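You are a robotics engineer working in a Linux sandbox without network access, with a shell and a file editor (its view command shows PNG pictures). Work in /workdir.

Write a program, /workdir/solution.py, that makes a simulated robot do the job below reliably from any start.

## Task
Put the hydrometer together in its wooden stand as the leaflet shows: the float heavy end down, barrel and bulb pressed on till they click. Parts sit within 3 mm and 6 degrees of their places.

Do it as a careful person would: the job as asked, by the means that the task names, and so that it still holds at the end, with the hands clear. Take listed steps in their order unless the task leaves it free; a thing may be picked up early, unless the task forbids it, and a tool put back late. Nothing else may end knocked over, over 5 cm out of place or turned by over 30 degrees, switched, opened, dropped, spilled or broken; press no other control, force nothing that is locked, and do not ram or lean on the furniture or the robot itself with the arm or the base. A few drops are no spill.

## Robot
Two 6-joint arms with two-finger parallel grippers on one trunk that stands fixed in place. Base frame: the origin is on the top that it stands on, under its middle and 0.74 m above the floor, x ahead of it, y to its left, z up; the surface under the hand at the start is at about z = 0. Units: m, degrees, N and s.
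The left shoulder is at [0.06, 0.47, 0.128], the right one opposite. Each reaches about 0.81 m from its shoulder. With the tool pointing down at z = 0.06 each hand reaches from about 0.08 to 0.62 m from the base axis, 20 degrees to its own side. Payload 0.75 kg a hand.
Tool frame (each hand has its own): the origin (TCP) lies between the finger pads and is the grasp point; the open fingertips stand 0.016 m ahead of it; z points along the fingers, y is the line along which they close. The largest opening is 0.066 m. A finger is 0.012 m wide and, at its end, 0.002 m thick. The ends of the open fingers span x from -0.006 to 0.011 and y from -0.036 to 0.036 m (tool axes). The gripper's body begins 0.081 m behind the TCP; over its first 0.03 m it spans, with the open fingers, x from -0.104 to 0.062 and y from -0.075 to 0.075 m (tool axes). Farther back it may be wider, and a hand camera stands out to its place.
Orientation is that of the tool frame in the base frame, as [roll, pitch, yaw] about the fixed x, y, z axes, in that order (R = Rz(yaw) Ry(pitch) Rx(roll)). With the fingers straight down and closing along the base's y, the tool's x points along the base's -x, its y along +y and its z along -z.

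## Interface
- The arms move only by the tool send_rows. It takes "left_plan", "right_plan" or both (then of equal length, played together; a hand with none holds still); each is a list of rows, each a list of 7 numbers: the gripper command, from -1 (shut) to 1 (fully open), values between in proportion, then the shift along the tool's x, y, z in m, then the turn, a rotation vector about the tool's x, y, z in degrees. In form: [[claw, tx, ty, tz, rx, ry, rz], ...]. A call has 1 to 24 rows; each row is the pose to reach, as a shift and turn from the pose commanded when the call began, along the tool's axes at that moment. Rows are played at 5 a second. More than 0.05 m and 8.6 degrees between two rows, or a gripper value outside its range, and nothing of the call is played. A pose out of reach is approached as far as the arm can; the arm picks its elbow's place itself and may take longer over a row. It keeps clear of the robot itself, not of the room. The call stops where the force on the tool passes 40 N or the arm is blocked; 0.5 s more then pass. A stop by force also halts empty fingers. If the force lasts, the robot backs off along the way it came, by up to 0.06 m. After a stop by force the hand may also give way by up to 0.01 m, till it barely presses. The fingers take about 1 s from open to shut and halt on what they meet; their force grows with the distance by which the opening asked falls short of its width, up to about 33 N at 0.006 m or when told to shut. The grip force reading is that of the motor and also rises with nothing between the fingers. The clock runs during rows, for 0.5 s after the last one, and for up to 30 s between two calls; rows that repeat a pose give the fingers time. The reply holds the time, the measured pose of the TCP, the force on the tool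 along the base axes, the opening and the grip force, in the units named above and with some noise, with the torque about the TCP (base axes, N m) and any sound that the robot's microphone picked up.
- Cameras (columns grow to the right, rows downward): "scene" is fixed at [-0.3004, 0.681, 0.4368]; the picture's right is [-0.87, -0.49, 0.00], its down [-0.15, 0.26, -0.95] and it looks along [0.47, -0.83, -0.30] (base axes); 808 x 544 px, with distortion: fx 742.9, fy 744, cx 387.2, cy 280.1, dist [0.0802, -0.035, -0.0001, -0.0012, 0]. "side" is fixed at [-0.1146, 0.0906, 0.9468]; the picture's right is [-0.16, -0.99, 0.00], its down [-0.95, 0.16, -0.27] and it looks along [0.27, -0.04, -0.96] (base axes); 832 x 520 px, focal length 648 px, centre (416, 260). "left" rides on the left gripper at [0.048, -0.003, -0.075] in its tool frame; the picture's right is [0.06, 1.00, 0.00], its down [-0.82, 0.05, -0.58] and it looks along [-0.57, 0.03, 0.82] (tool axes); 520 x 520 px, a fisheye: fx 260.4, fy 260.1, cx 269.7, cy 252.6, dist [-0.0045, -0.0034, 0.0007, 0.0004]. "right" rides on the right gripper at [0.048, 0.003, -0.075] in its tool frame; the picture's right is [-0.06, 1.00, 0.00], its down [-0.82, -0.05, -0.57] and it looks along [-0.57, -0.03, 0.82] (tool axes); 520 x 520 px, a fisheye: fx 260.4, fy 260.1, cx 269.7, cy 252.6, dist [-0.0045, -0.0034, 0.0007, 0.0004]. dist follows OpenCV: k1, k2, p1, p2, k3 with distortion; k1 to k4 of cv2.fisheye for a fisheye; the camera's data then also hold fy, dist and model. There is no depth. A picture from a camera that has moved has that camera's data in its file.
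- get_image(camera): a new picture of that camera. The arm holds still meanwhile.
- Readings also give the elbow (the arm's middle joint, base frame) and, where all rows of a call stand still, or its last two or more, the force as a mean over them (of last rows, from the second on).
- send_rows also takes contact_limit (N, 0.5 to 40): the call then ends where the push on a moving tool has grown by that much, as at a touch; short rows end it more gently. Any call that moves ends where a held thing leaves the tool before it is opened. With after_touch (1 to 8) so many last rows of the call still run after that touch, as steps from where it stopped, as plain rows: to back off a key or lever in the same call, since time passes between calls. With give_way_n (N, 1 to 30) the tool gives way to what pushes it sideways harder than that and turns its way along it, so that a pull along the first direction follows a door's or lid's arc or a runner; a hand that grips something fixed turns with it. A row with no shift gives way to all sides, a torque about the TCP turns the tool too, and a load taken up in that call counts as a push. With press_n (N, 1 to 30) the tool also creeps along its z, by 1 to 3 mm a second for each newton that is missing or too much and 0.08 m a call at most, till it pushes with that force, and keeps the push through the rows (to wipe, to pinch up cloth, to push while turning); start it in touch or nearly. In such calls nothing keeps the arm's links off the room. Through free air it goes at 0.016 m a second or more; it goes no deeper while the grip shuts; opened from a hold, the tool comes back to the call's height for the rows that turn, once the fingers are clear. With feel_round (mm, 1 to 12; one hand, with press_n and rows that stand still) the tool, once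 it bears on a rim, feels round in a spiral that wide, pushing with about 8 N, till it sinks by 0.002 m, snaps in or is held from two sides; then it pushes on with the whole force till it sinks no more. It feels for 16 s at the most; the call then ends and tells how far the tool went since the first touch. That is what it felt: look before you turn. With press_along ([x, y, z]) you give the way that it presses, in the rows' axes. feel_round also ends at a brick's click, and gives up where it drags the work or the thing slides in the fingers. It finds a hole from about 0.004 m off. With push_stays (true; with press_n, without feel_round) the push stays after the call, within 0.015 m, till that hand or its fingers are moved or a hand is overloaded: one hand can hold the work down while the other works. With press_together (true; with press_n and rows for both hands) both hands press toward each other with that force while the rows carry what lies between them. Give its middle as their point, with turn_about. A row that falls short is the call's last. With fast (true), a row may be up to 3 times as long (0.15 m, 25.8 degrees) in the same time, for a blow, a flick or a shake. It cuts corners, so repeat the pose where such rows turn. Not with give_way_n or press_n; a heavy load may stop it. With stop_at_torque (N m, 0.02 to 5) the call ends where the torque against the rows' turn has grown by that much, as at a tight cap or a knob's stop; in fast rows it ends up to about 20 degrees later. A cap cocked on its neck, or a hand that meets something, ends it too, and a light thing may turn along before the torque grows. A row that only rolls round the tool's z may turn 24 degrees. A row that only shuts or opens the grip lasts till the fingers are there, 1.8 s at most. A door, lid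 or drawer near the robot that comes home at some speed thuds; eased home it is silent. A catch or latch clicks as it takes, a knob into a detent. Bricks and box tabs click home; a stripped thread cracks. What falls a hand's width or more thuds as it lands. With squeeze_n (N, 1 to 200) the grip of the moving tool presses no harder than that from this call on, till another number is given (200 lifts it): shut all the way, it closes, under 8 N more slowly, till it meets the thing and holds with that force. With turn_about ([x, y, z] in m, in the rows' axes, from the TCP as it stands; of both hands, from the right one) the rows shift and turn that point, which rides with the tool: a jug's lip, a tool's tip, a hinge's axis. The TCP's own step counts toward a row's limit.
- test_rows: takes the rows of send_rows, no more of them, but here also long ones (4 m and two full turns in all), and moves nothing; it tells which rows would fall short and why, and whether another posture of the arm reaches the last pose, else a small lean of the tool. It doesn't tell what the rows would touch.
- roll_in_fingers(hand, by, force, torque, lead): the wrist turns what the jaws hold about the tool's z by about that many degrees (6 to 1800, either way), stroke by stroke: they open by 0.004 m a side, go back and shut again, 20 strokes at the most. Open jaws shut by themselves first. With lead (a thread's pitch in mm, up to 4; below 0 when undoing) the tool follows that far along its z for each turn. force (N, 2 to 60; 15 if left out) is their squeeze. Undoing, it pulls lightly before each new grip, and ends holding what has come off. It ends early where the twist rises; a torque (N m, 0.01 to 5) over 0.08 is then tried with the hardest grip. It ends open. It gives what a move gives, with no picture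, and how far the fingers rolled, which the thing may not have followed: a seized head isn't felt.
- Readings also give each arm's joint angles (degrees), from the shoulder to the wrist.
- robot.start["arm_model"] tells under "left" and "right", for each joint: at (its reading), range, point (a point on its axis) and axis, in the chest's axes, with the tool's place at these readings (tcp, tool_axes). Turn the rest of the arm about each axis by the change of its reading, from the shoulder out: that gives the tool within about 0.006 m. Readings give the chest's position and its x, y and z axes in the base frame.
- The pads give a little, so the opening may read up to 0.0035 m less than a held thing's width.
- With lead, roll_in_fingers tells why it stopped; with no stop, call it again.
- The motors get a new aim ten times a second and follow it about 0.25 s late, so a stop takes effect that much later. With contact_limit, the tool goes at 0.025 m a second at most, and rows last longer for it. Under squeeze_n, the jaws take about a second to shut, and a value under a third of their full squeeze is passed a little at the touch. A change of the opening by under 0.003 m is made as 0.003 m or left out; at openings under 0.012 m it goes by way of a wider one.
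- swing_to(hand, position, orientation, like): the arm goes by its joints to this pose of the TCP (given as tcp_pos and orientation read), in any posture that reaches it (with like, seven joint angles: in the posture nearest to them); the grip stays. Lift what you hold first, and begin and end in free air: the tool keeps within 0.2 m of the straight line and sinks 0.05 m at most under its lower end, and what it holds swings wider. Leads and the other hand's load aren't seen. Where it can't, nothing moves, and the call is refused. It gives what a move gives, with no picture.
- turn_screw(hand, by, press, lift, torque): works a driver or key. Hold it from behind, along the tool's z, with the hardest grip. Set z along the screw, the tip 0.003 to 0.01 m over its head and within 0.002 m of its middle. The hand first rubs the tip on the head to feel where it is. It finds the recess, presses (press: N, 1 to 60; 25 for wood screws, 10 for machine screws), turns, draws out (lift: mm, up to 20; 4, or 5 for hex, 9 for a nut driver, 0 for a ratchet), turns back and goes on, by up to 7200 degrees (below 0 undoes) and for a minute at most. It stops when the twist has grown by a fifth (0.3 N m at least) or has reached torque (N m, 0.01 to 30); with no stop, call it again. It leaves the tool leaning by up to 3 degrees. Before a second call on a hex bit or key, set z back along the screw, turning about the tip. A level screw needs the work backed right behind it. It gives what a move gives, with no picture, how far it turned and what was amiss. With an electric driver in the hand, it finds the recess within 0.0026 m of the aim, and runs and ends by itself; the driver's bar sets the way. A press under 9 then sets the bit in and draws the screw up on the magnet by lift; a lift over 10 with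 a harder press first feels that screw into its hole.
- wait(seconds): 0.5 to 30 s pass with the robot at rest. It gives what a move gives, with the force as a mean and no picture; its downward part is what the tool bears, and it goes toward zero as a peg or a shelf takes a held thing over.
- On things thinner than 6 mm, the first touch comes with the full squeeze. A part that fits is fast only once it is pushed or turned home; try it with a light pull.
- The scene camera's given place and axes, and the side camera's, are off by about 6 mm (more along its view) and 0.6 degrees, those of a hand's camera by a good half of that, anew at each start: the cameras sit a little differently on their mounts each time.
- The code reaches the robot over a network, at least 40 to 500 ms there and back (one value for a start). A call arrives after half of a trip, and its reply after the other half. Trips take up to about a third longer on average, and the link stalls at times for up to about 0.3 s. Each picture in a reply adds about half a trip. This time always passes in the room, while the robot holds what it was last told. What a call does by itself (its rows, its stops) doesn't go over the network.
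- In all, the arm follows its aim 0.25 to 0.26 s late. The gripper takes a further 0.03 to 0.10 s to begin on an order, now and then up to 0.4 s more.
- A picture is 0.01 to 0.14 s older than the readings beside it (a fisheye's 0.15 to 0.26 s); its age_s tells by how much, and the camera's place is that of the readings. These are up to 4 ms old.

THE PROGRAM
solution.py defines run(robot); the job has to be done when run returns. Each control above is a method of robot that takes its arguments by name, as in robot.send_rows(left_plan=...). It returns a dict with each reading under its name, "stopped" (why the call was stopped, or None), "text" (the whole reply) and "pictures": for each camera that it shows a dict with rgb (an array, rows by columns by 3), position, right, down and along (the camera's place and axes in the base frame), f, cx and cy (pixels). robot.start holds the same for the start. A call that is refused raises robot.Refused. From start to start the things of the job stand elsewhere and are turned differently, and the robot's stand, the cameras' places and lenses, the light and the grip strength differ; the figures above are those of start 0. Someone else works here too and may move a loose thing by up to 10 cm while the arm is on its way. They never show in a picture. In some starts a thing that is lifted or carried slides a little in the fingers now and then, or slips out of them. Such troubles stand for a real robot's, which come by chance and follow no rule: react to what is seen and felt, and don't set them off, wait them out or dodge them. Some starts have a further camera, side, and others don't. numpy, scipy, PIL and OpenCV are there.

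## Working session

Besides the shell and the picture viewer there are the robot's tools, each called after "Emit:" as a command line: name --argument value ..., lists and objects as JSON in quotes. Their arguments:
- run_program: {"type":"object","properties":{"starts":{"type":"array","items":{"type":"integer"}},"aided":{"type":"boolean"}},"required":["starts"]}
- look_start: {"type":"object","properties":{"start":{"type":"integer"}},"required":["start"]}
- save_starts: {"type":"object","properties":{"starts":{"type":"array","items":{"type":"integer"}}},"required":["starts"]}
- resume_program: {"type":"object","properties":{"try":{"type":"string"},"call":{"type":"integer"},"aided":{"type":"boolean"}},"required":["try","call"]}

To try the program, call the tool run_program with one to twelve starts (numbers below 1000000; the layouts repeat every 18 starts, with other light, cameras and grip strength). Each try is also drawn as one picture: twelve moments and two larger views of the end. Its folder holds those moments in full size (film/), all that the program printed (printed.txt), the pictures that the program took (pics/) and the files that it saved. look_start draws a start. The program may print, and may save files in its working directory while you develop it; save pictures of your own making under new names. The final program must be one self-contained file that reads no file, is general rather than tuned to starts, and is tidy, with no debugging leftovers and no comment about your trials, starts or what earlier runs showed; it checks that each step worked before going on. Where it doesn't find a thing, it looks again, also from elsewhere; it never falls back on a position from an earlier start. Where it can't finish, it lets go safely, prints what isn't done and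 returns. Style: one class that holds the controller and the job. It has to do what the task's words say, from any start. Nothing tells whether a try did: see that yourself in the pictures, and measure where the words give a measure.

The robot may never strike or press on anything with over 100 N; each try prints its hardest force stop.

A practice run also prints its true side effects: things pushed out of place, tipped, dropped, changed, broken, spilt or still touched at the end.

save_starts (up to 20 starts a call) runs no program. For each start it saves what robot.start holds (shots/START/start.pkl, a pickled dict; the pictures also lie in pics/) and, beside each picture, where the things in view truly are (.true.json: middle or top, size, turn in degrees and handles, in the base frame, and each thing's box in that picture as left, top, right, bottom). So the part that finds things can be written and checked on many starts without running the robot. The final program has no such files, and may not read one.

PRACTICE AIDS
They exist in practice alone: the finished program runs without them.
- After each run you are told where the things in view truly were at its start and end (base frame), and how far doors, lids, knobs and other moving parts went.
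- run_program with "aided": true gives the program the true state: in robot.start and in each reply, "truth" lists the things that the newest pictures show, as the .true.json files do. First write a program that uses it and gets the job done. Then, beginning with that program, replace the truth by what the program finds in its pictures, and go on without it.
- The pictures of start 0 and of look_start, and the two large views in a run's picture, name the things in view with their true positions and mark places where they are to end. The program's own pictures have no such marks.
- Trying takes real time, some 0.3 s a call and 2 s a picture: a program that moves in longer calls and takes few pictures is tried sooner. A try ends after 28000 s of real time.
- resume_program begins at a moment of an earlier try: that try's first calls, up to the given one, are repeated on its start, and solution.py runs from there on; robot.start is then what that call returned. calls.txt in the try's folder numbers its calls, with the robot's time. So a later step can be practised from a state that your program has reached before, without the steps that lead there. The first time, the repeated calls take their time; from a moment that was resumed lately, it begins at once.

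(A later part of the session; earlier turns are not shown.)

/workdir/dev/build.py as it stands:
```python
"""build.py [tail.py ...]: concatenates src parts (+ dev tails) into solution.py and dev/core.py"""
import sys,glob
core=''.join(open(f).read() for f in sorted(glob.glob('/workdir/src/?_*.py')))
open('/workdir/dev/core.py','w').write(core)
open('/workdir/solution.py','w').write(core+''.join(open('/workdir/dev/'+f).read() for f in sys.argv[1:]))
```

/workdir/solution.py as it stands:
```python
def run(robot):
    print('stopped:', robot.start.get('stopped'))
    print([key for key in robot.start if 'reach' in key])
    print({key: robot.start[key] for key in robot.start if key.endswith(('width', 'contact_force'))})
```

Emit:
resume_program --try "062_start272" --call 120

```text
start 272: the program ran to its end; ended at 200 s after 0 calls; force stops 0; side effects: none; picture: runs/064_start272/film.png
truly, at the start (base frame, m): rubber nozzle middle [0.217, 0.019, 0.03], turned 17.0 degrees; yellow collar middle [0.115, 0.038, 0.015], turned -49.0 degrees; striped float middle [0.119, 0.158, 0.056], turned 122.0 degrees; clear barrel middle [0.037, -0.259, 0.076], turned 101.0 degrees; red rubber bulb middle [0.273, 0.152, 0.023], turned 13.0 degrees; long drying rack middle [0.075, 0.231, 0.02], turned 122.0 degrees; drying rack middle [0.028, -0.215, 0.025], turned 101.0 degrees
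truly, at the end (base frame, m): rubber nozzle middle [0.12, -0.02, 0.04], turned 16.0 degrees; yellow collar middle [0.108, 0.043, 0.014], turned -48.0 degrees; striped float middle [0.119, 0.158, 0.056], turned 122.0 degrees; clear barrel middle [0.119, -0.019, 0.125], turned 18.0 degrees; red rubber bulb middle [0.273, 0.152, 0.023], turned 13.0 degrees; long drying rack middle [0.075, 0.231, 0.02], turned 122.0 degrees; drying rack middle [0.028, -0.215, 0.025], turned 101.0 degrees; leaflet middle [-0.178, 0.062, 0.133], turned 92.0 degrees
stopped: stopped in row 4 (left hand): the held thing left the tool; the commanded pose is now the measured one
[]
{'left_contact_force': [0.0, -0.3, 0.4], 'left_width': 0.0003, 'right_contact_force': [-0.8, -0.2, -0.6], 'right_width': 0.0426}
```

Emit:
resume_program --try "062_start272" --call 169

```text
start 272: the program ran to its end; ended at 288 s after 0 calls; force stops 0; side effects: none; picture: runs/065_start272/film.png
truly, at the start (base frame, m): rubber nozzle middle [0.217, 0.019, 0.03], turned 17.0 degrees; yellow collar middle [0.115, 0.038, 0.015], turned -49.0 degrees; striped float middle [0.119, 0.158, 0.056], turned 122.0 degrees; clear barrel middle [0.037, -0.259, 0.076], turned 101.0 degrees; red rubber bulb middle [0.273, 0.152, 0.023], turned 13.0 degrees; long drying rack middle [0.075, 0.231, 0.02], turned 122.0 degrees; drying rack middle [0.028, -0.215, 0.025], turned 101.0 degrees
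truly, at the end (base frame, m): rubber nozzle middle [0.12, -0.02, 0.04], turned 16.0 degrees; yellow collar middle [0.309, 0.006, 0.007], turned -35.0 degrees; striped float middle [0.119, 0.158, 0.056], turned 122.0 degrees; clear barrel middle [0.119, -0.019, 0.125], turned 18.0 degrees; red rubber bulb middle [0.273, 0.152, 0.023], turned 13.0 degrees; long drying rack middle [0.075, 0.231, 0.02], turned 122.0 degrees; drying rack middle [0.028, -0.215, 0.025], turned 101.0 degrees
stopped: stopped in row 7 (right hand): the held thing left the tool; the commanded pose is now the measured one
[]
{'left_contact_force': [0.9, -0.3, 1.8], 'left_width': 0.0278, 'right_contact_force': [0.8, 2.3, 1.0], 'right_width': 0.0098}
```

View /workdir/v/a.png

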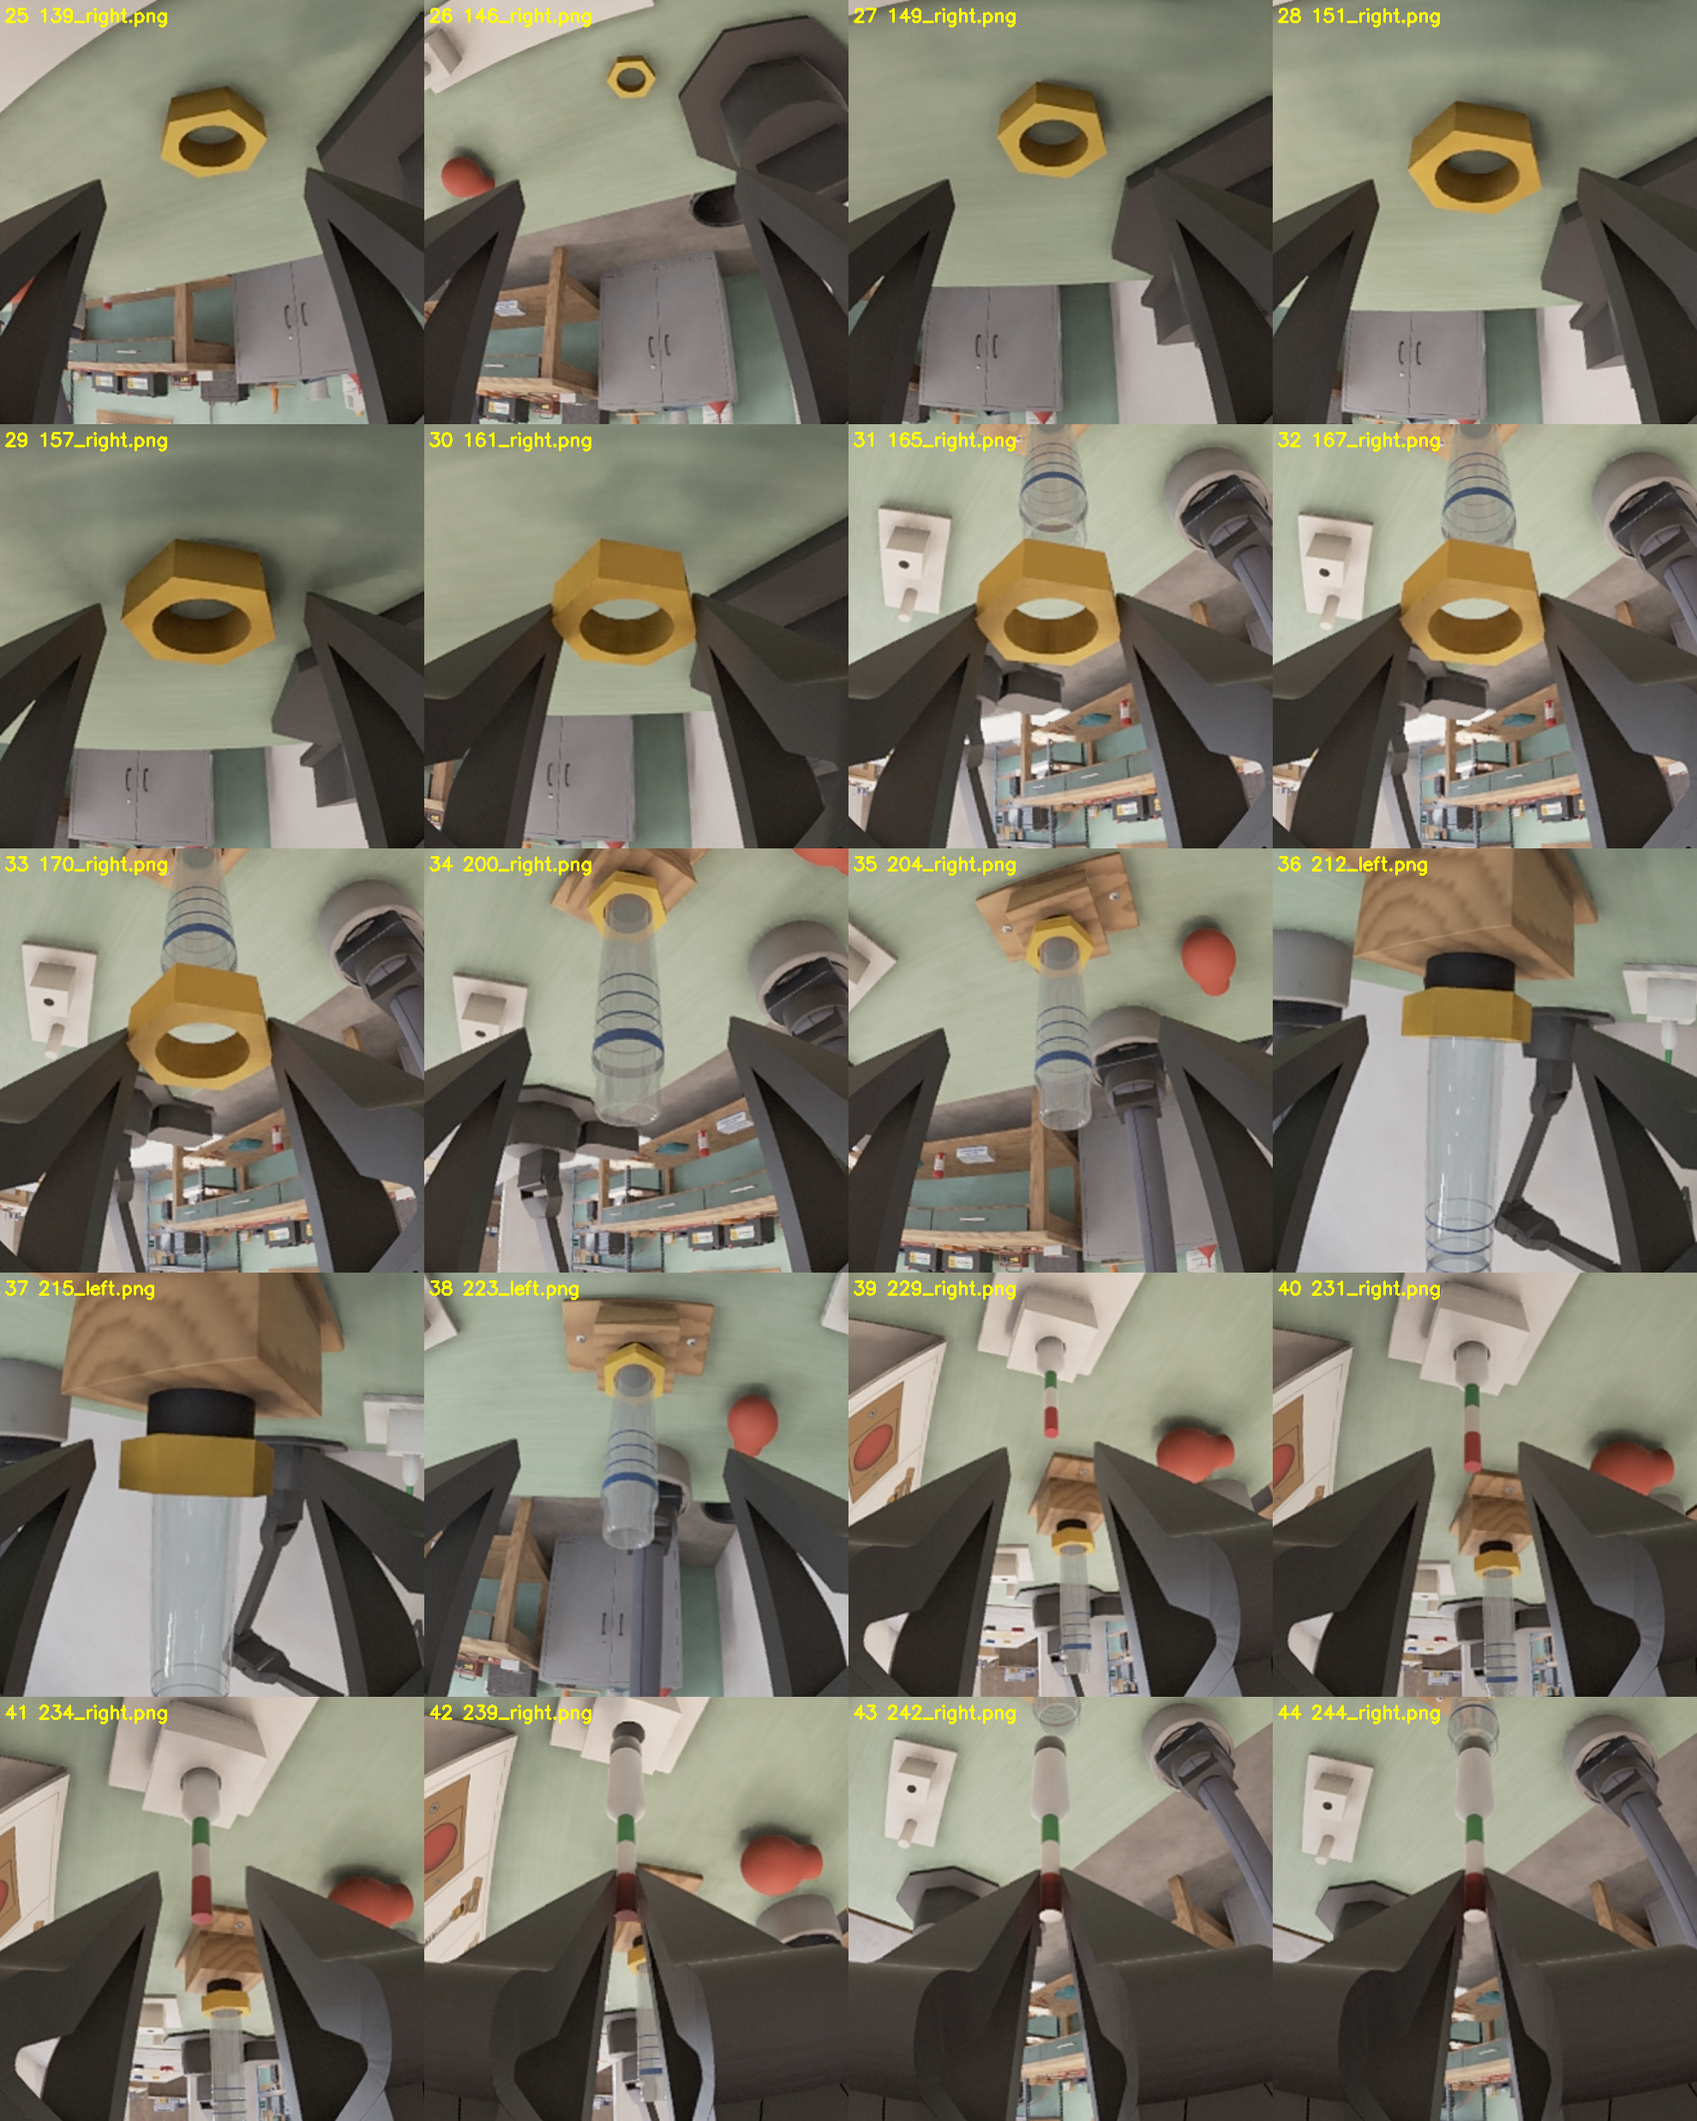

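Emit:
resume_program --try "062_start266" --call 114

```text
start 266: the program ran to its end; ended at 232 s after 0 calls; force stops 0; side effects: none; picture: runs/066_start266/film.png
truly, at the start (base frame, m): rubber nozzle middle [0.092, 0.082, 0.03], turned 123.0 degrees; yellow collar middle [0.142, -0.331, 0.007], turned -76.0 degrees; striped float middle [0.254, -0.173, 0.056], turned -93.0 degrees; clear barrel middle [0.199, 0.314, 0.076], turned -75.0 degrees; red rubber bulb middle [0.103, -0.096, 0.023], turned -168.0 degrees; leaflet middle [0.442, 0.051, 0.133], turned -98.0 degrees; long drying rack middle [0.25, -0.258, 0.02], turned -93.0 degrees; drying rack middle [0.21, 0.271, 0.025], turned -75.0 degrees
truly, at the end (base frame, m): rubber nozzle middle [0.18, 0.021, 0.04], turned -176.0 degrees; yellow collar middle [0.142, -0.331, 0.007], turned -76.0 degrees; striped float middle [0.254, -0.173, 0.056], turned -93.0 degrees; clear barrel middle [0.18, 0.021, 0.125], turned 7.0 degrees; red rubber bulb middle [0.103, -0.096, 0.023], turned -168.0 degrees; long drying rack middle [0.25, -0.258, 0.02], turned -93.0 degrees; drying rack middle [0.21, 0.271, 0.025], turned -75.0 degrees
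stopped: None
['right hand out of reach, approached as far as the arm can']
{'left_contact_force': [1.4, 0.1, 0.5], 'left_width': 0.0425, 'right_contact_force': [1.1, 0.0, 3.2], 'right_width': 0.0619}
```

```bash
cd /workdir && python dev/build.py t3.py
```

```text
(no output)
```

Emit:
run_program --starts '[290,308,326,344,362,380,398,416,434,452,470,488]' --aided false

```text
start 290: the program ran to its end; ended at 474 s after 306 calls; force stops 0; side effects: none; picture: runs/067_start290/film.png
truly, at the start (base frame, m): rubber nozzle middle [0.217, 0.019, 0.03], turned 17.0 degrees; yellow collar middle [0.115, 0.038, 0.015], turned -49.0 degrees; striped float middle [0.119, 0.158, 0.056], turned 122.0 degrees; clear barrel middle [0.037, -0.259, 0.076], turned 101.0 degrees; red rubber bulb middle [0.273, 0.152, 0.023], turned 13.0 degrees; long drying rack middle [0.075, 0.231, 0.02], turned 122.0 degrees; drying rack middle [0.028, -0.215, 0.025], turned 101.0 degrees
truly, at the end (base frame, m): rubber nozzle middle [0.12, -0.019, 0.04], turned 27.0 degrees; yellow collar middle [0.12, -0.02, 0.064], turned -29.0 degrees; striped float middle [0.121, -0.019, 0.117], turned 113.0 degrees; clear barrel middle [0.12, -0.019, 0.125], turned 10.0 degrees; red rubber bulb middle [0.12, -0.019, 0.213], turned 56.0 degrees; long drying rack middle [0.075, 0.231, 0.02], turned 122.0 degrees
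The hydrometer is assembled.

start 308: the program ran to its end; ended at 725 s after 380 calls; force stops 0; side effects: none; picture: runs/067_start308/film.png
truly, at the start (base frame, m): rubber nozzle middle [0.217, 0.019, 0.03], turned 17.0 degrees; yellow collar middle [0.115, 0.038, 0.015], turned -49.0 degrees; striped float middle [0.119, 0.158, 0.056], turned 122.0 degrees; clear barrel middle [0.037, -0.259, 0.076], turned 101.0 degrees; red rubber bulb middle [0.273, 0.152, 0.023], turned 13.0 degrees; long drying rack middle [0.075, 0.231, 0.02], turned 122.0 degrees; drying rack middle [0.028, -0.215, 0.025], turned 101.0 degrees
truly, at the end (base frame, m): rubber nozzle middle [0.12, -0.02, 0.04], turned -22.0 degrees; yellow collar middle [0.12, -0.019, 0.064], turned -28.0 degrees; striped float middle [0.12, -0.02, 0.117], turned 113.0 degrees; clear barrel middle [0.12, -0.02, 0.125], turned 5.0 degrees; red rubber bulb middle [0.12, -0.02, 0.213], turned 52.0 degrees; long drying rack middle [0.074, 0.231, 0.02], turned 122.0 degrees
Trouble: the fingers did not close on the collar
The hydrometer is assembled.

start 326: the program ran to its end; ended at 519 s after 327 calls; force stops 0; side effects: none; picture: runs/067_start326/film.png
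truly, at the start (base frame, m): rubber nozzle middle [0.217, 0.019, 0.03], turned 17.0 degrees; yellow collar middle [0.115, 0.038, 0.015], turned -49.0 degrees; striped float middle [0.119, 0.158, 0.056], turned 122.0 degrees; clear barrel middle [0.037, -0.259, 0.076], turned 101.0 degrees; red rubber bulb middle [0.273, 0.152, 0.023], turned 13.0 degrees; long drying rack middle [0.075, 0.231, 0.02], turned 122.0 degrees; drying rack middle [0.028, -0.215, 0.025], turned 101.0 degrees
truly, at the end (base frame, m): rubber nozzle middle [0.121, -0.02, 0.04], turned 29.0 degrees; yellow collar middle [0.121, -0.02, 0.064], turned -30.0 degrees; striped float middle [0.121, -0.021, 0.117], turned 111.0 degrees; clear barrel middle [0.121, -0.02, 0.125], turned 12.0 degrees; red rubber bulb middle [0.121, -0.02, 0.213], turned 2.0 degrees; long drying rack middle [0.074, 0.232, 0.02], turned 122.0 degrees
The hydrometer is assembled.

start 344: the program ran to its end; ended at 510 s after 294 calls; force stops 0; side effects: none; picture: runs/067_start344/film.png
truly, at the start (base frame, m): rubber nozzle middle [0.217, 0.019, 0.03], turned 17.0 degrees; yellow collar middle [0.115, 0.038, 0.015], turned -49.0 degrees; striped float middle [0.119, 0.158, 0.056], turned 122.0 degrees; clear barrel middle [0.037, -0.259, 0.076], turned 101.0 degrees; red rubber bulb middle [0.273, 0.152, 0.023], turned 13.0 degrees; long drying rack middle [0.075, 0.231, 0.02], turned 122.0 degrees; drying rack middle [0.028, -0.215, 0.025], turned 101.0 degrees
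truly, at the end (base frame, m): rubber nozzle middle [0.121, -0.019, 0.04], turned 35.0 degrees; yellow collar middle [0.121, -0.019, 0.064], turned -30.0 degrees; striped float middle [0.12, -0.019, 0.117], turned 113.0 degrees; clear barrel middle [0.121, -0.02, 0.125], turned 18.0 degrees; red rubber bulb middle [0.121, -0.02, 0.213], turned 5.0 degrees; long drying rack middle [0.073, 0.233, 0.02], turned 122.0 degrees
The hydrometer is assembled.

start 362: the program ran to its end; ended at 499 s after 313 calls; force stops 0; side effects: none; picture: runs/067_start362/film.png
truly, at the start (base frame, m): rubber nozzle middle [0.217, 0.019, 0.03], turned 17.0 degrees; yellow collar middle [0.115, 0.038, 0.015], turned -49.0 degrees; striped float middle [0.119, 0.158, 0.056], turned 122.0 degrees; clear barrel middle [0.037, -0.259, 0.076], turned 101.0 degrees; red rubber bulb middle [0.273, 0.152, 0.023], turned 13.0 degrees; long drying rack middle [0.075, 0.231, 0.02], turned 122.0 degrees; drying rack middle [0.028, -0.215, 0.025], turned 101.0 degrees
truly, at the end (base frame, m): rubber nozzle middle [0.121, -0.02, 0.04], turned 15.0 degrees; yellow collar middle [0.121, -0.02, 0.064], turned -30.0 degrees; striped float middle [0.121, -0.019, 0.117], turned 122.0 degrees; clear barrel middle [0.121, -0.02, 0.125], turned 27.0 degrees; red rubber bulb middle [0.12, -0.02, 0.213], turned 0.0 degrees; long drying rack middle [0.074, 0.232, 0.02], turned 122.0 degrees
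The hydrometer is assembled.

start 380: the program ran to its end; ended at 607 s after 322 calls; force stops 0; side effects: none; picture: runs/067_start380/film.png
truly, at the start (base frame, m): rubber nozzle middle [0.217, 0.019, 0.03], turned 17.0 degrees; yellow collar middle [0.115, 0.038, 0.015], turned -49.0 degrees; striped float middle [0.119, 0.158, 0.056], turned 122.0 degrees; clear barrel middle [0.037, -0.259, 0.076], turned 101.0 degrees; red rubber bulb middle [0.273, 0.152, 0.023], turned 13.0 degrees; long drying rack middle [0.075, 0.231, 0.02], turned 122.0 degrees; drying rack middle [0.028, -0.215, 0.025], turned 101.0 degrees
truly, at the end (base frame, m): rubber nozzle middle [0.12, -0.019, 0.04], turned 19.0 degrees; yellow collar middle [0.12, -0.02, 0.064], turned 90.0 degrees; striped float middle [0.12, -0.018, 0.117], turned 124.0 degrees; clear barrel middle [0.12, -0.019, 0.125], turned 13.0 degrees; red rubber bulb middle [0.12, -0.019, 0.213], turned 57.0 degrees; long drying rack middle [0.074, 0.231, 0.02], turned 122.0 degrees
The hydrometer is assembled.

start 398: the program ran to its end; ended at 514 s after 319 calls; force stops 0; side effects: none; picture: runs/067_start398/film.png
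truly, at the start (base frame, m): rubber nozzle middle [0.217, 0.019, 0.03], turned 17.0 degrees; yellow collar middle [0.115, 0.038, 0.015], turned -49.0 degrees; striped float middle [0.119, 0.158, 0.056], turned 122.0 degrees; clear barrel middle [0.037, -0.259, 0.076], turned 101.0 degrees; red rubber bulb middle [0.273, 0.152, 0.023], turned 13.0 degrees; long drying rack middle [0.075, 0.231, 0.02], turned 122.0 degrees; drying rack middle [0.028, -0.215, 0.025], turned 101.0 degrees
truly, at the end (base frame, m): rubber nozzle middle [0.12, -0.02, 0.04], turned 4.0 degrees; yellow collar middle [0.12, -0.021, 0.064], turned 31.0 degrees; striped float middle [0.12, -0.02, 0.117], turned 110.0 degrees; clear barrel middle [0.12, -0.02, 0.125], turned -13.0 degrees; red rubber bulb middle [0.121, -0.02, 0.213], turned 52.0 degrees; long drying rack middle [0.075, 0.231, 0.02], turned 122.0 degrees
The hydrometer is assembled.

start 416: the program ran to its end; ended at 718 s after 419 calls; force stops 0; side effects: none; picture: runs/067_start416/film.png
truly, at the start (base frame, m): rubber nozzle middle [0.217, 0.019, 0.03], turned 17.0 degrees; yellow collar middle [0.115, 0.038, 0.015], turned -49.0 degrees; striped float middle [0.119, 0.158, 0.056], turned 122.0 degrees; clear barrel middle [0.037, -0.259, 0.076], turned 101.0 degrees; red rubber bulb middle [0.273, 0.152, 0.023], turned 13.0 degrees; long drying rack middle [0.075, 0.231, 0.02], turned 122.0 degrees; drying rack middle [0.028, -0.215, 0.025], turned 101.0 degrees
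truly, at the end (base frame, m): rubber nozzle middle [0.12, -0.02, 0.04], turned 31.0 degrees; yellow collar middle [0.12, -0.021, 0.064], turned -30.0 degrees; striped float middle [0.12, -0.019, 0.117], turned 122.0 degrees; clear barrel middle [0.12, -0.02, 0.125], turned 20.0 degrees; red rubber bulb middle [0.12, -0.02, 0.213], turned 11.0 degrees; long drying rack middle [0.074, 0.232, 0.02], turned 122.0 degrees
The hydrometer is assembled.

start 434: the program ran to its end; ended at 449 s after 290 calls; force stops 0; side effects: none; picture: runs/067_start434/film.png
truly, at the start (base frame, m): rubber nozzle middle [0.217, 0.019, 0.03], turned 17.0 degrees; yellow collar middle [0.115, 0.038, 0.015], turned -49.0 degrees; striped float middle [0.119, 0.158, 0.056], turned 122.0 degrees; clear barrel middle [0.037, -0.259, 0.076], turned 101.0 degrees; red rubber bulb middle [0.273, 0.152, 0.023], turned 13.0 degrees; long drying rack middle [0.075, 0.231, 0.02], turned 122.0 degrees; drying rack middle [0.028, -0.215, 0.025], turned 101.0 degrees
truly, at the end (base frame, m): rubber nozzle middle [0.12, -0.021, 0.04], turned 26.0 degrees; yellow collar middle [0.121, -0.021, 0.064], turned -30.0 degrees; striped float middle [0.12, -0.02, 0.117], turned 109.0 degrees; clear barrel middle [0.12, -0.021, 0.125], turned 21.0 degrees; red rubber bulb middle [0.12, -0.021, 0.213], turned 2.0 degrees; long drying rack middle [0.075, 0.231, 0.02], turned 122.0 degrees
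The hydrometer is assembled.

start 452: the program ran to its end; ended at 743 s after 399 calls; force stops 0; side effects: none; picture: runs/067_start452/film.png
truly, at the start (base frame, m): rubber nozzle middle [0.217, 0.019, 0.03], turned 17.0 degrees; yellow collar middle [0.115, 0.038, 0.015], turned -49.0 degrees; striped float middle [0.119, 0.158, 0.056], turned 122.0 degrees; clear barrel middle [0.037, -0.259, 0.076], turned 101.0 degrees; red rubber bulb middle [0.273, 0.152, 0.023], turned 13.0 degrees; long drying rack middle [0.075, 0.231, 0.02], turned 122.0 degrees; drying rack middle [0.028, -0.215, 0.025], turned 101.0 degrees
truly, at the end (base frame, m): rubber nozzle middle [0.12, -0.019, 0.04], turned 23.0 degrees; yellow collar middle [0.119, -0.019, 0.064], turned -29.0 degrees; striped float middle [0.119, -0.019, 0.117], turned 109.0 degrees; clear barrel middle [0.12, -0.019, 0.125], turned 17.0 degrees; red rubber bulb middle [0.12, -0.019, 0.213], turned 15.0 degrees; long drying rack middle [0.074, 0.232, 0.02], turned 122.0 degrees
Trouble: the fingers did not close on the collar
Trouble: the collar has moved
Trouble: the fingers did not close on the collar
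Trouble: the collar has moved
The hydrometer is assembled.

start 470: the program ran to its end; ended at 516 s after 330 calls; force stops 0; side effects: none; picture: runs/067_start470/film.png
truly, at the start (base frame, m): rubber nozzle middle [0.217, 0.019, 0.03], turned 17.0 degrees; yellow collar middle [0.115, 0.038, 0.015], turned -49.0 degrees; striped float middle [0.119, 0.158, 0.056], turned 122.0 degrees; clear barrel middle [0.037, -0.259, 0.076], turned 101.0 degrees; red rubber bulb middle [0.273, 0.152, 0.023], turned 13.0 degrees; long drying rack middle [0.075, 0.231, 0.02], turned 122.0 degrees; drying rack middle [0.028, -0.215, 0.025], turned 101.0 degrees
truly, at the end (base frame, m): rubber nozzle middle [0.12, -0.02, 0.04], turned 27.0 degrees; yellow collar middle [0.12, -0.02, 0.064], turned 30.0 degrees; striped float middle [0.119, -0.019, 0.117], turned 108.0 degrees; clear barrel middle [0.12, -0.02, 0.125], turned 10.0 degrees; red rubber bulb middle [0.12, -0.019, 0.213], turned 52.0 degrees; long drying rack middle [0.074, 0.232, 0.02], turned 122.0 degrees
The hydrometer is assembled.

start 488: the program ran to its end; ended at 590 s after 338 calls; force stops 0; side effects: none; picture: runs/067_start488/film.png
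truly, at the start (base frame, m): rubber nozzle middle [0.217, 0.019, 0.03], turned 17.0 degrees; yellow collar middle [0.115, 0.038, 0.015], turned -49.0 degrees; striped float middle [0.119, 0.158, 0.056], turned 122.0 degrees; clear barrel middle [0.037, -0.259, 0.076], turned 101.0 degrees; red rubber bulb middle [0.273, 0.152, 0.023], turned 13.0 degrees; long drying rack middle [0.075, 0.231, 0.02], turned 122.0 degrees; drying rack middle [0.028, -0.215, 0.025], turned 101.0 degrees
truly, at the end (base frame, m): rubber nozzle middle [0.12, -0.02, 0.04], turned 17.0 degrees; yellow collar middle [0.119, -0.021, 0.064], turned -29.0 degrees; striped float middle [0.12, -0.021, 0.117], turned 112.0 degrees; clear barrel middle [0.12, -0.02, 0.125], turned 21.0 degrees; red rubber bulb middle [0.12, -0.02, 0.213], turned 52.0 degrees; long drying rack middle [0.075, 0.231, 0.02], turned 122.0 degrees
Trouble: the left arm was held up
The hydrometer is assembled.
```

```bash
cd /workdir; for s in 290 308 326 344 362 380 398 416 434 452 470 488; do echo == $s; awk '/> set_down/{d=1} /> pick|> recover|> enter/{d=0} (/grip collar/ && !d) || /TROUBLE|set_down/ || (/!!/ && !/snap/)' runs/067_start$s/log.txt | cut -c1-170; done
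```

```text
== 290
  grip collar () left c5.3 site 11/0 lean 50 az -142 open 52 at [105.4  34.5   9.1]
== 308
  !! call 32 t 96.6 None [('heard', 'thud')]
  > set_down left nozzle c51 t136
  grip collar () NONE [104.8  36.6   8.7]
  grip collar () left c2.5 site 12/18 lean 40 az -175 open 28 at [104.8  36.6   8.7]
  TROUBLE the fingers did not close on the collar c158
  grip collar () NONE [104.3  36.4   8.8]
  grip collar () left c2.4 site 12/18 lean 40 az -170 open 28 at [104.3  36.4   8.8]
  > set_down left collar c174 t363
  grip collar () right c3.9 site 11/0 lean 30 az 117 open 62 at [219.5  -3.    0.2]
== 326
  grip collar () left c5.1 site 9/0 lean 50 az -143 open 52 at [115.3  33.    8.9]
== 344
  grip collar () left c5.4 site 11/0 lean 45 az -141 open 52 at [115.8  33.    8.8]
== 362
  grip collar () left c5.5 site 11/0 lean 50 az -144 open 52 at [113.8  48.9   8.6]
== 380
  grip collar () NONE [104.3  44.5   8.9]
  grip collar () left c2.4 site 12/18 lean 40 az -175 open 28 at [104.3  44.5   8.9]
  > set_down left collar c128 t254
  grip collar () right c3.4 site 11/0 lean 30 az 42 open 62 at [280.3  -1.8  -0.6]
== 398
  grip collar () NONE [105.3  34.4   9.1]
  grip collar () left c2.4 site 12/18 lean 40 az -170 open 28 at [105.3  34.4   9.1]
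  > set_down left collar c125 t214
  grip collar () right c2.8 site 11/0 lean 30 az 70 open 62 at [250.9  -5.1   0.9]
== 416
  > set_down right nozzle c117 t287
  grip collar () left c5.5 site 11/0 lean 50 az -145 open 52 at [107.7  45.9   8.7]
== 434
  grip collar () left c5.5 site 11/0 lean 50 az -142 open 52 at [113.4  31.9   8.9]
== 452
  grip collar () NONE [107.5  43.9   8.4]
  grip collar () left c2.5 site 12/18 lean 40 az -177 open 28 at [107.5  43.9   8.4]
  TROUBLE the fingers did not close on the collar c123
  grip collar () NONE [107.5  43.5   8.7]
  grip collar () left c2.4 site 12/18 lean 40 az -172 open 28 at [107.5  43.5   8.7]
  TROUBLE the collar has moved c130
  grip collar () NONE [109.3  43.    8.3]
  grip collar () right c3.1 site 12/18 lean 40 az 170 open 28 at [109.3  43.    8.3]
  TROUBLE the fingers did not close on the collar c150
  grip collar () left c7.3 site 11/0 lean 45 az -142 open 52 at [109.   43.    8.1]
  grip collar () NONE [103.3  42.9   8.5]
  grip collar () right c4.2 site 12/18 lean 40 az -179 open 28 at [103.3  42.9   8.5]
  TROUBLE the collar has moved c171
  grip collar () NONE [101.3  44.1   8. ]
  grip collar () right c4.6 site 12/18 lean 40 az 171 open 28 at [101.3  44.1   8. ]
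  > set_down right collar c196 t400
  grip collar () right c4.9 site 11/0 lean 40 az 55 open 62 at [ 279.3 -330.9    0.4]
== 470
  grip collar () NONE [112.8  32.5   8.8]
  grip collar () left c2.4 site 12/18 lean 40 az -174 open 28 at [112.8  32.5   8.8]
  > set_down left collar c126 t211
  grip collar () right c2.9 site 11/0 lean 30 az 71 open 62 at [311.7  -2.2   0.4]
  grip collar () right c2.4 site 11/0 lean 30 az 155 open 62 at [280.5  17.3   1.7]
  grip collar () right c2.9 site 11/0 lean 30 az 96 open 62 at [264.3  25.9   0.5]
== 488
  grip collar () NONE [110.6  36.2   8.8]
  grip collar () left c2.4 site 12/18 lean 40 az -174 open 28 at [110.6  36.2   8.8]
  !! call 124 t 230.6 stopped in row 4 (left hand): the held thing left the tool; the commanded pose is now the measured one []
  TROUBLE the left arm was held up c124
  grip collar () NONE [108.8  38.7   5.8]
  grip collar () left c3.8 site 12/18 lean 40 az -141 open 28 at [108.8  38.7   5.8]
  > set_down left collar c144 t271
  grip collar () right c3.2 site 11/0 lean 25 az 173 open 62 at [248.6   3.    1.1]
```

```bash
cd /workdir && sed -n 1,34p runs/067_start308/log.txt | cut -c1-190; echo ....; sed -n 1,150p runs/067_start416/log.txt | cut -c1-150 | grep -v "grip nozzle () .*at \[[123][0-9]0\." | head -130; cat dev/sheet.py; grep -n -B4 -E "TROUBLE" runs/067_start{308,452,488}/log.txt | cut -c1-160
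```

```text
> survey  c0 t0
  L1 c8 l sta+ lr+ sr- noz+0.92/0 col+0.82/4 bul+0.98/0
  L2 c10 l sta+ lr+ sr- noz+0.86/4 col+0.77/3 bul+0.91/4
  L3 c12 l sta+ lr+ sr- noz+0.87/0 col+0.82/1 bul+0.93/0
  L4 c15 r sta+ lr+ sr+ noz+0.93/1 col+0.81/1 bul+0.89/3
  L5 c17 r sta+ lr+ sr+ noz+0.98/1 col+0.81/0 bul+0.91/1
  L6 c19 r sta+ lr+ sr+ noz+0.94/0 col+0.88/1 bul+0.94/1
  > find barrel c19 t48
    L7 c22 r sta+ sr+ bar+0.87/4
  > find float c22 t58
    L8 c27 l sta+ lr+ sr+ col+0.77/1 flo+0.81/0
> pick nozzle c27 t76
  grip nozzle () right c0.5 site 43/0 lean 25 az 150 open 52 at [206.2  15.4   1.6]
  !! call 32 t 96.6 None [('heard', 'thud')]
  L9 c33 r sta+ lr+ noz-0.77/1 col+0.89/1 flo+0.90/1 bul+0.85/1
  > find nozzle c33 t97
    L10 c36 r sta+ lr+ noz+0.98/0 col+0.89/0 bul+0.88/1
  grip nozzle () NONE [262.3 -70.   59.1]
  grip nozzle () left c1.3 site 43/0 lean 140 az -112 open 52 at [262.3 -70.   59.1]
  L11 c41 l sta+ sr+ noz+0.99/1
  L12 c43 l sta+ noz+0.97/0
  L13 c46 l noz+0.94/1
  L14 c51 l sta+ sr+ noz+0.84/0
> insert left nozzle c51 t136
  > set_down left nozzle c51 t136
    grip nozzle () right c2.8 site 43/0 lean 60 az 51 open 52 at [329.9  64.5  20. ]
    L15 c54 l sta+ noz+0.81/0 col+0.73/0
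    L16 c58 l sta+ sr+ noz+0.52/14 bar+0.76/0 col+0.69/0 bul+0.89/3
> pick nozzle c58 t152
  grip nozzle () right c2.1 site 43/0 lean 65 az 54 open 52 at [333.4  66.3  27.2]
  L17 c64 r noz+0.96/1 bul+0.84/3
  grip nozzle () right c2.2 site 43/0 lean 55 az 73 open 52 at [325.4  69.1  18.6]
  L18 c69 r lr+ noz+0.95/2 bul+0.83/0
  L19 c71 r lr+ noz+0.96/0 bul+0.82/0
....
> survey  c0 t0
  L1 c8 l sta- lr+ sr- noz+0.87/1 col+0.87/5 bul-0.98/1
  L2 c10 l sta+ lr+ sr- noz+0.98/10 col+0.84/9 bul+0.99/3
  L3 c12 l sta+ lr+ sr- noz+0.87/1 col+0.83/4 bul+0.99/0
  L4 c15 r sta+ lr+ sr- noz+0.80/2 col+0.59/0 bul+0.90/2
  L5 c17 r sta- lr+ sr- noz+0.88/0 col+0.52/13 bul+0.92/5
  L6 c19 r sta+ lr+ sr- noz+0.91/1 col+0.84/3 bul+0.90/0
  L7 c22 r sta+ sr-
  L8 c24 r sr-
  L9 c28 r sta+ lr+ sr- noz+0.76/1 bul+0.58/0
  L10 c31 r sr-
  L11 c33 r sta+ sr-
  L12 c35 r sr-
  L13 c39 r sta+ lr+ sr- noz+0.81/0 bul+0.63/0
  L14 c43 r sr-
  L15 c45 r sta+ sr-
  > find barrel c45 t102
    L16 c49 r sr- bar-0.90/3
    L17 c52 r sta+ lr+ sr- noz+0.77/0 bar-0.31/0 col+0.79/10
    L18 c54 r sta+ lr+ sr- noz+0.92/1 bar-0.83/0 col+0.74/9
    L19 c56 r sta+ sr- bar-
    L20 c58 r sta+ lr+ sr+ bar- col+0.80/7
    L21 c60 r sta+ lr+ sr+ noz+0.80/0 bar- col+0.78/0 bul+0.94/0
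    L22 c64 l sta+ lr+ sr+ noz+0.95/0 bar- col+0.83/1 bul+0.97/1
    L23 c66 l lr+ sr+ bar- bul+0.86/3
    L24 c68 l sta+ lr+ sr+ noz+0.92/0 bar- col+0.85/1
    L25 c73 r sta+ lr+ bar- col+0.87/1 bul+0.97/0
    L26 c78 l sta+ lr+ sr+ noz+0.88/1 bar- col+0.77/0 bul+0.88/1
    L27 c80 l sta+ lr+ sr+ noz+0.88/0 bar- col+0.73/0 bul+0.92/1
    L28 c84 l lr+ bar- bul+0.82/0
    L29 c88 r sr+ noz+0.96/0 bar+0.79/1 bul+0.92/0
  > find float c88 t219
    L30 c93 l sta+ lr+ sr+ col+0.83/0 flo+0.85/0
> pick nozzle c93 t236
  grip nozzle () right c0.5 site 43/0 lean 25 az 152 open 52 at [209.2  23.2   0.7]
  L31 c99 r sta+ lr+ sr+ noz-0.58/0 col+0.87/0 flo+0.90/0 bul+0.88/1
  > find nozzle c99 t254
    L32 c102 r sta+ lr+ sr+ noz+1.00/0 col+0.89/0 bul+0.94/0
  grip nozzle () NONE [261.1  43.4  58.9]
  grip nozzle () right c1.4 site 43/0 lean 140 az 95 open 52 at [261.1  43.4  58.9]
  L33 c107 r sta+ lr+ noz+1.00/1 col+0.90/1 bul+0.92/1
  L34 c109 r lr+ noz+0.97/0 col+0.91/1 bul+0.93/0
  L35 c112 r lr+ noz+0.98/0 col+0.84/1 bul+0.93/0
  L36 c117 r lr+ noz+0.78/0 col+0.88/1 bul+0.92/0
> insert right nozzle c117 t287
  > set_down right nozzle c117 t287
    grip nozzle () right c2.0 site 43/0 lean 55 az -80 open 52 at [ 286.9 -369.2   20. ]
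    L37 c120 r lr+ sr+ noz+0.76/0 bul+0.80/0
    L38 c125 r sta+ lr- sr+ noz+0.99/4 flo+0.53/0 bul+0.71/0
> pick nozzle c125 t304
  grip nozzle () right c1.9 site 43/0 lean 55 az -80 open 52 at [ 292.1 -372.    18.6]
  L39 c130 r noz+0.91/0
  L40 c132 r noz+0.89/1
  L41 c135 r noz+0.79/0
  L42 c140 r noz+0.95/3
> insert right nozzle c140 t325
  > enter right nozzle c140 t325
    L43 c143 r sta+ lr+ noz+0.89/0 col+0.94/0 bul+0.89/0
    L44 c145 r sta+ lr+ noz+0.88/0 bul+0.90/0
    L45 c150 r sta+ lr+ noz+0.89/0 bul+0.89/0
    . foot nozzle [ 0.7 -0.4  2.1] F 2.5
    . foot nozzle [ 0.2 -0.2 -1.4] F 2.6
    . foot nozzle [ 0.2  0.  -2.9] F 1.9
    . foot nozzle [-0.5  0.5 -4.5] F 1.4
    . foot nozzle [-1.   0.3 -4.6] F 4.0
    . foot nozzle [-0.4 -0.3 -6.3] F 1.7
  > slide_down right nozzle c156 t344
  > confirm right nozzle c170 t360
    L46 c171 r sta+ lr+ noz+0.93/1 flo+0.62/0 bul+0.87/0
> pick barrel c171 t360
  grip barrel () right c1.8 site 129/0 lean 40 az -168 open 43 at [  13.2 -244.2    7.6]
  L47 c175 r sr+ bar+0.91/4
  L48 c177 r sr+ bar+0.93/1
  L49 c180 r sr+ bar+0.91/1
  L50 c184 r sr+ bar+0.94/1
> insert right barrel c184 t379
  > enter right barrel c184 t379
    L51 c187 r lr+ noz+0.96/1 bar+0.94/1 col+0.89/0 flo+0.87/0 bul+0.93/0
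    L52 c189 r sta+ lr+ noz+0.96/0 bar+0.94/0 col+0.90/0 flo+0.79/0 bul+0.94/0
    L53 c195 r sta+ lr+ noz+0.95/0 bar+0.94/0 col+0.88/0 flo+0.87/0 bul+0.93/0
    . foot barrel [ 0.2 -0.3  1.3] F 3.0
    . foot barrel [-0.2  0.  -0.4] F 2.9
    . foot barrel [-0.2 -0.2 -2.9] F 3.4
  > push right barrel c198 t395
    . tool [112.4 -16.  205. ] foot [0.4 3.7 7.9] F [1.9 3.4 4.8] w 21.7
    . tool [112.2 -15.9 204.8] foot [0.6 4.  7.7] F [0.8 3.4 6.1] w 21.7
    . tool [111.9 -16.1 204.3] foot [0.6 3.7 7.1] F [-1.4 -0.5  5.5] w 21.7
    . tool [111.6 -16.9 202.5] foot [0.2 2.4 5.4] F [-1.6 -0.9  8.5] w 21.7
    . tool [112.2 -17.1 202. ] foot [0.1 1.6 4.8] F [-1.7 -1.3  9. ] w 21.7
    . tool [112.  -17.1 201.5] foot [0.1 1.5 4.2] F [ 0.3  2.4 15. ] w 21.7
  !! call 205 t 405.0 None [('heard', 'snap')]
    . tool [112.5 -16.8 197.7] foot [-0.   0.8  0.4] F [ 1.6  2.9 18.1] w 21.7
    . tool [112.5 -16.8 197.7] foot [-0.1  0.9  0.5] F [-0.2  0.7  0.1] w 21.7
  > confirm right barrel c208 t410
    L54 c209 r sta+ lr+ noz+0.92/0 bar+0.90/0 col+0.89/0 flo+0.87/0 bul+0.94/0
> pick collar c209 t410
  grip collar () left c5.5 site 11/0 lean 50 az -145 open 52 at [107.7  45.9   8.7]
  L55 c215 l sta+ lr+ bar+0.88/0 col+0.86/1
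  L56 c217 l sta+ lr+ bar+0.62/0 col+0.92/3
  L57 c221 l sta+ col+0.90/3
  L58 c225 l sta+ bar+0.62/2 col+0.85/0
> insert left collar c225 t438
  > enter left collar c225 t438
    L59 c229 l sr+ bar+0.92/1 col+0.94/0
    L60 c231 l sr+ bar+0.92/1 col+0.92/0
    L61 c236 l sr+ bar+0.94/0 col+0.91/0
    . foot collar [0.3 0.5 1.7] F 2.5
    . foot collar [ 0.2 -0.1  1.4] F 2.2
    . foot collar [ 0.4  0.2 -0.9] F 2.8
    . foot collar [ 0.4 -0.2 -1.8] F 2.8
    . foot collar [ 0.4 -0.3 -2.7] F 3.0
    . foot collar [-0.5 -0.4 -4.6] F 2.7
    . foot collar [-0.1  0.7 -8.3] F 1.9
  > slide_down left collar c243 t457
  > confirm left collar c259 t478
    L62 c260 l sta+ sr+ bar+0.94/0 col+0.92/0
> square_collar  c260 t478
  L63 c264 l sta+ lr+ sr+ bar+0.85/1 col+0.77/0 flo+0.82/0
  collar miss 8.2 
  > pinch collar c264 t483
    L64 c271 r sta+ lr+ sr+ noz+0.99/1 bar+0.90/1 col+0.95/4
    L65 c274 r sta+ lr+ sr+ noz+0.99/0 bar+0.91/1 col+0.88/0
  L66 c281 r sta+ lr+ sr+ bar+0.86/0 col+0.80/0 flo+0.81/0
  collar miss 0.6 
> pick float c281 t519
  grip float () left c1.0 site 88/0 lean 35 az -156 open 26 at [117.1 166.4   9.3]
  L67 c287 l sta+ lr+ noz+0.86/0 col+0.74/0 flo+0.83/0
  L68 c289 l sta+ lr+ flo+0.85/0
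  L69 c294 l sta+ lr+ flo+0.83/0
  L70 c298 l sta+ lr+ col+0.81/0 flo+0.79/0
"""sheet.py RUN n1 n2 ... [crop]: contact sheet of look pictures"""
import sys,cv2,glob,numpy as np; from plot import grid
d=glob.glob('/workdir/runs/%03d_*'%int(sys.argv[1].split(':')[0])+(sys.argv[1].split(':')[1] if ':' in sys.argv[1] else ''))[0]; ims=[]
full='full' in sys.argv
for n in [a for a in sys.argv[2:] if a.isdigit()]:
    im=cv2.imread('%s/look%02d.jpg'%(d,int(n))); im=cv2.resize(im,(660,660),interpolation=cv2.INTER_AREA) if full else im[150:810,210:870].copy()
    cv2.putText(im,n,(5,25),0,.8,(0,255,255),2); ims.append(im)
cv2.imwrite('/workdir/v/a.png',grid(ims,min(3,len(ims)) if len(ims)!=4 else 2))
runs/067_start308/log.txt-80-  grip collar () left c2.5 site 12/18 lean 40 az -175 open 28 at [104.8  36.6   8.7]
runs/067_start308/log.txt-81-  L34 c149 l sta+ lr+ noz+0.84/0 col+0.84/4 flo+0.90/0
runs/067_start308/log.txt-82-  L35 c151 l sta+ lr+ noz+0.89/0 col+0.77/3
runs/067_start308/log.txt-83-  L36 c156 l sta+ lr+ col+0.85/2
runs/067_start308/log.txt:84:  TROUBLE the fingers did not close on the collar c158
--
runs/067_start452/log.txt-62-  grip collar () left c2.5 site 12/18 lean 40 az -177 open 28 at [107.5  43.9   8.4]
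runs/067_start452/log.txt-63-  L25 c114 l sta+ lr+ noz+0.92/1 col+0.89/6 flo+1.00/0
runs/067_start452/log.txt-64-  L26 c116 l sta+ lr+ noz+0.97/0 col+0.90/2
runs/067_start452/log.txt-65-  L27 c121 l sta+ col+0.84/2
runs/067_start452/log.txt:66:  TROUBLE the fingers did not close on the collar c123
--
runs/067_start452/log.txt-69-  grip collar () NONE [107.5  43.5   8.7]
runs/067_start452/log.txt-70-  grip collar () left c2.4 site 12/18 lean 40 az -172 open 28 at [107.5  43.5   8.7]
runs/067_start452/log.txt-71-  L28 c128 l sta+ lr+ noz+0.90/0 col+0.61/34 flo+0.99/1
runs/067_start452/log.txt-72-  L29 c130 l sta+ lr+ noz+0.93/1 col-0.78/46
runs/067_start452/log.txt:73:  TROUBLE the collar has moved c130
--
runs/067_start452/log.txt-79-  grip collar () right c3.1 site 12/18 lean 40 az 170 open 28 at [109.3  43.    8.3]
runs/067_start452/log.txt-80-  L31 c141 r sta+ lr+ noz+0.91/1 col+0.88/1 flo+0.94/0
runs/067_start452/log.txt-81-  L32 c143 r sta+ lr+ col+0.87/1
runs/067_start452/log.txt-82-  L33 c148 r sta+ lr+ col+0.81/6
runs/067_start452/log.txt:83:  TROUBLE the fingers did not close on the collar c150
--
runs/067_start452/log.txt-89-  grip collar () right c4.2 site 12/18 lean 40 az -179 open 28 at [103.3  42.9   8.5]
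runs/067_start452/log.txt-90-  L35 c164 r sta+ lr+ noz+0.92/0 col+0.88/3 flo+0.96/0
runs/067_start452/log.txt-91-  L36 c166 r sta+ lr+ col+0.88/1
runs/067_start452/log.txt-92-  L37 c171 r sta+ lr+ col-0.54/71
runs/067_start452/log.txt:93:  TROUBLE the collar has moved c171
--
runs/067_start488/log.txt-61-  L25 c114 l sta+ lr+ noz+0.90/0 col+0.93/2 flo+1.00/0
runs/067_start488/log.txt-62-  L26 c116 l sta+ lr+ noz+0.97/0 col+0.93/1
runs/067_start488/log.txt-63-  L27 c121 l sta+ col+0.97/3
runs/067_start488/log.txt-64-  !! call 124 t 230.6 stopped in row 4 (left hand): the held thing left the tool; the commanded pose is now the measured one []
runs/067_start488/log.txt:65:  TROUBLE the left arm was held up c124
```

```bash
cd /workdir/dev && python sheet.py 67:416 7 8 9 16 17 18 19 20 21 25 29 47 full && cp ../v/a.png ../v/b.png && python sheet.py 67:452 26 27 28 29 32 33 36 37 38
```

```text
(no output)
```

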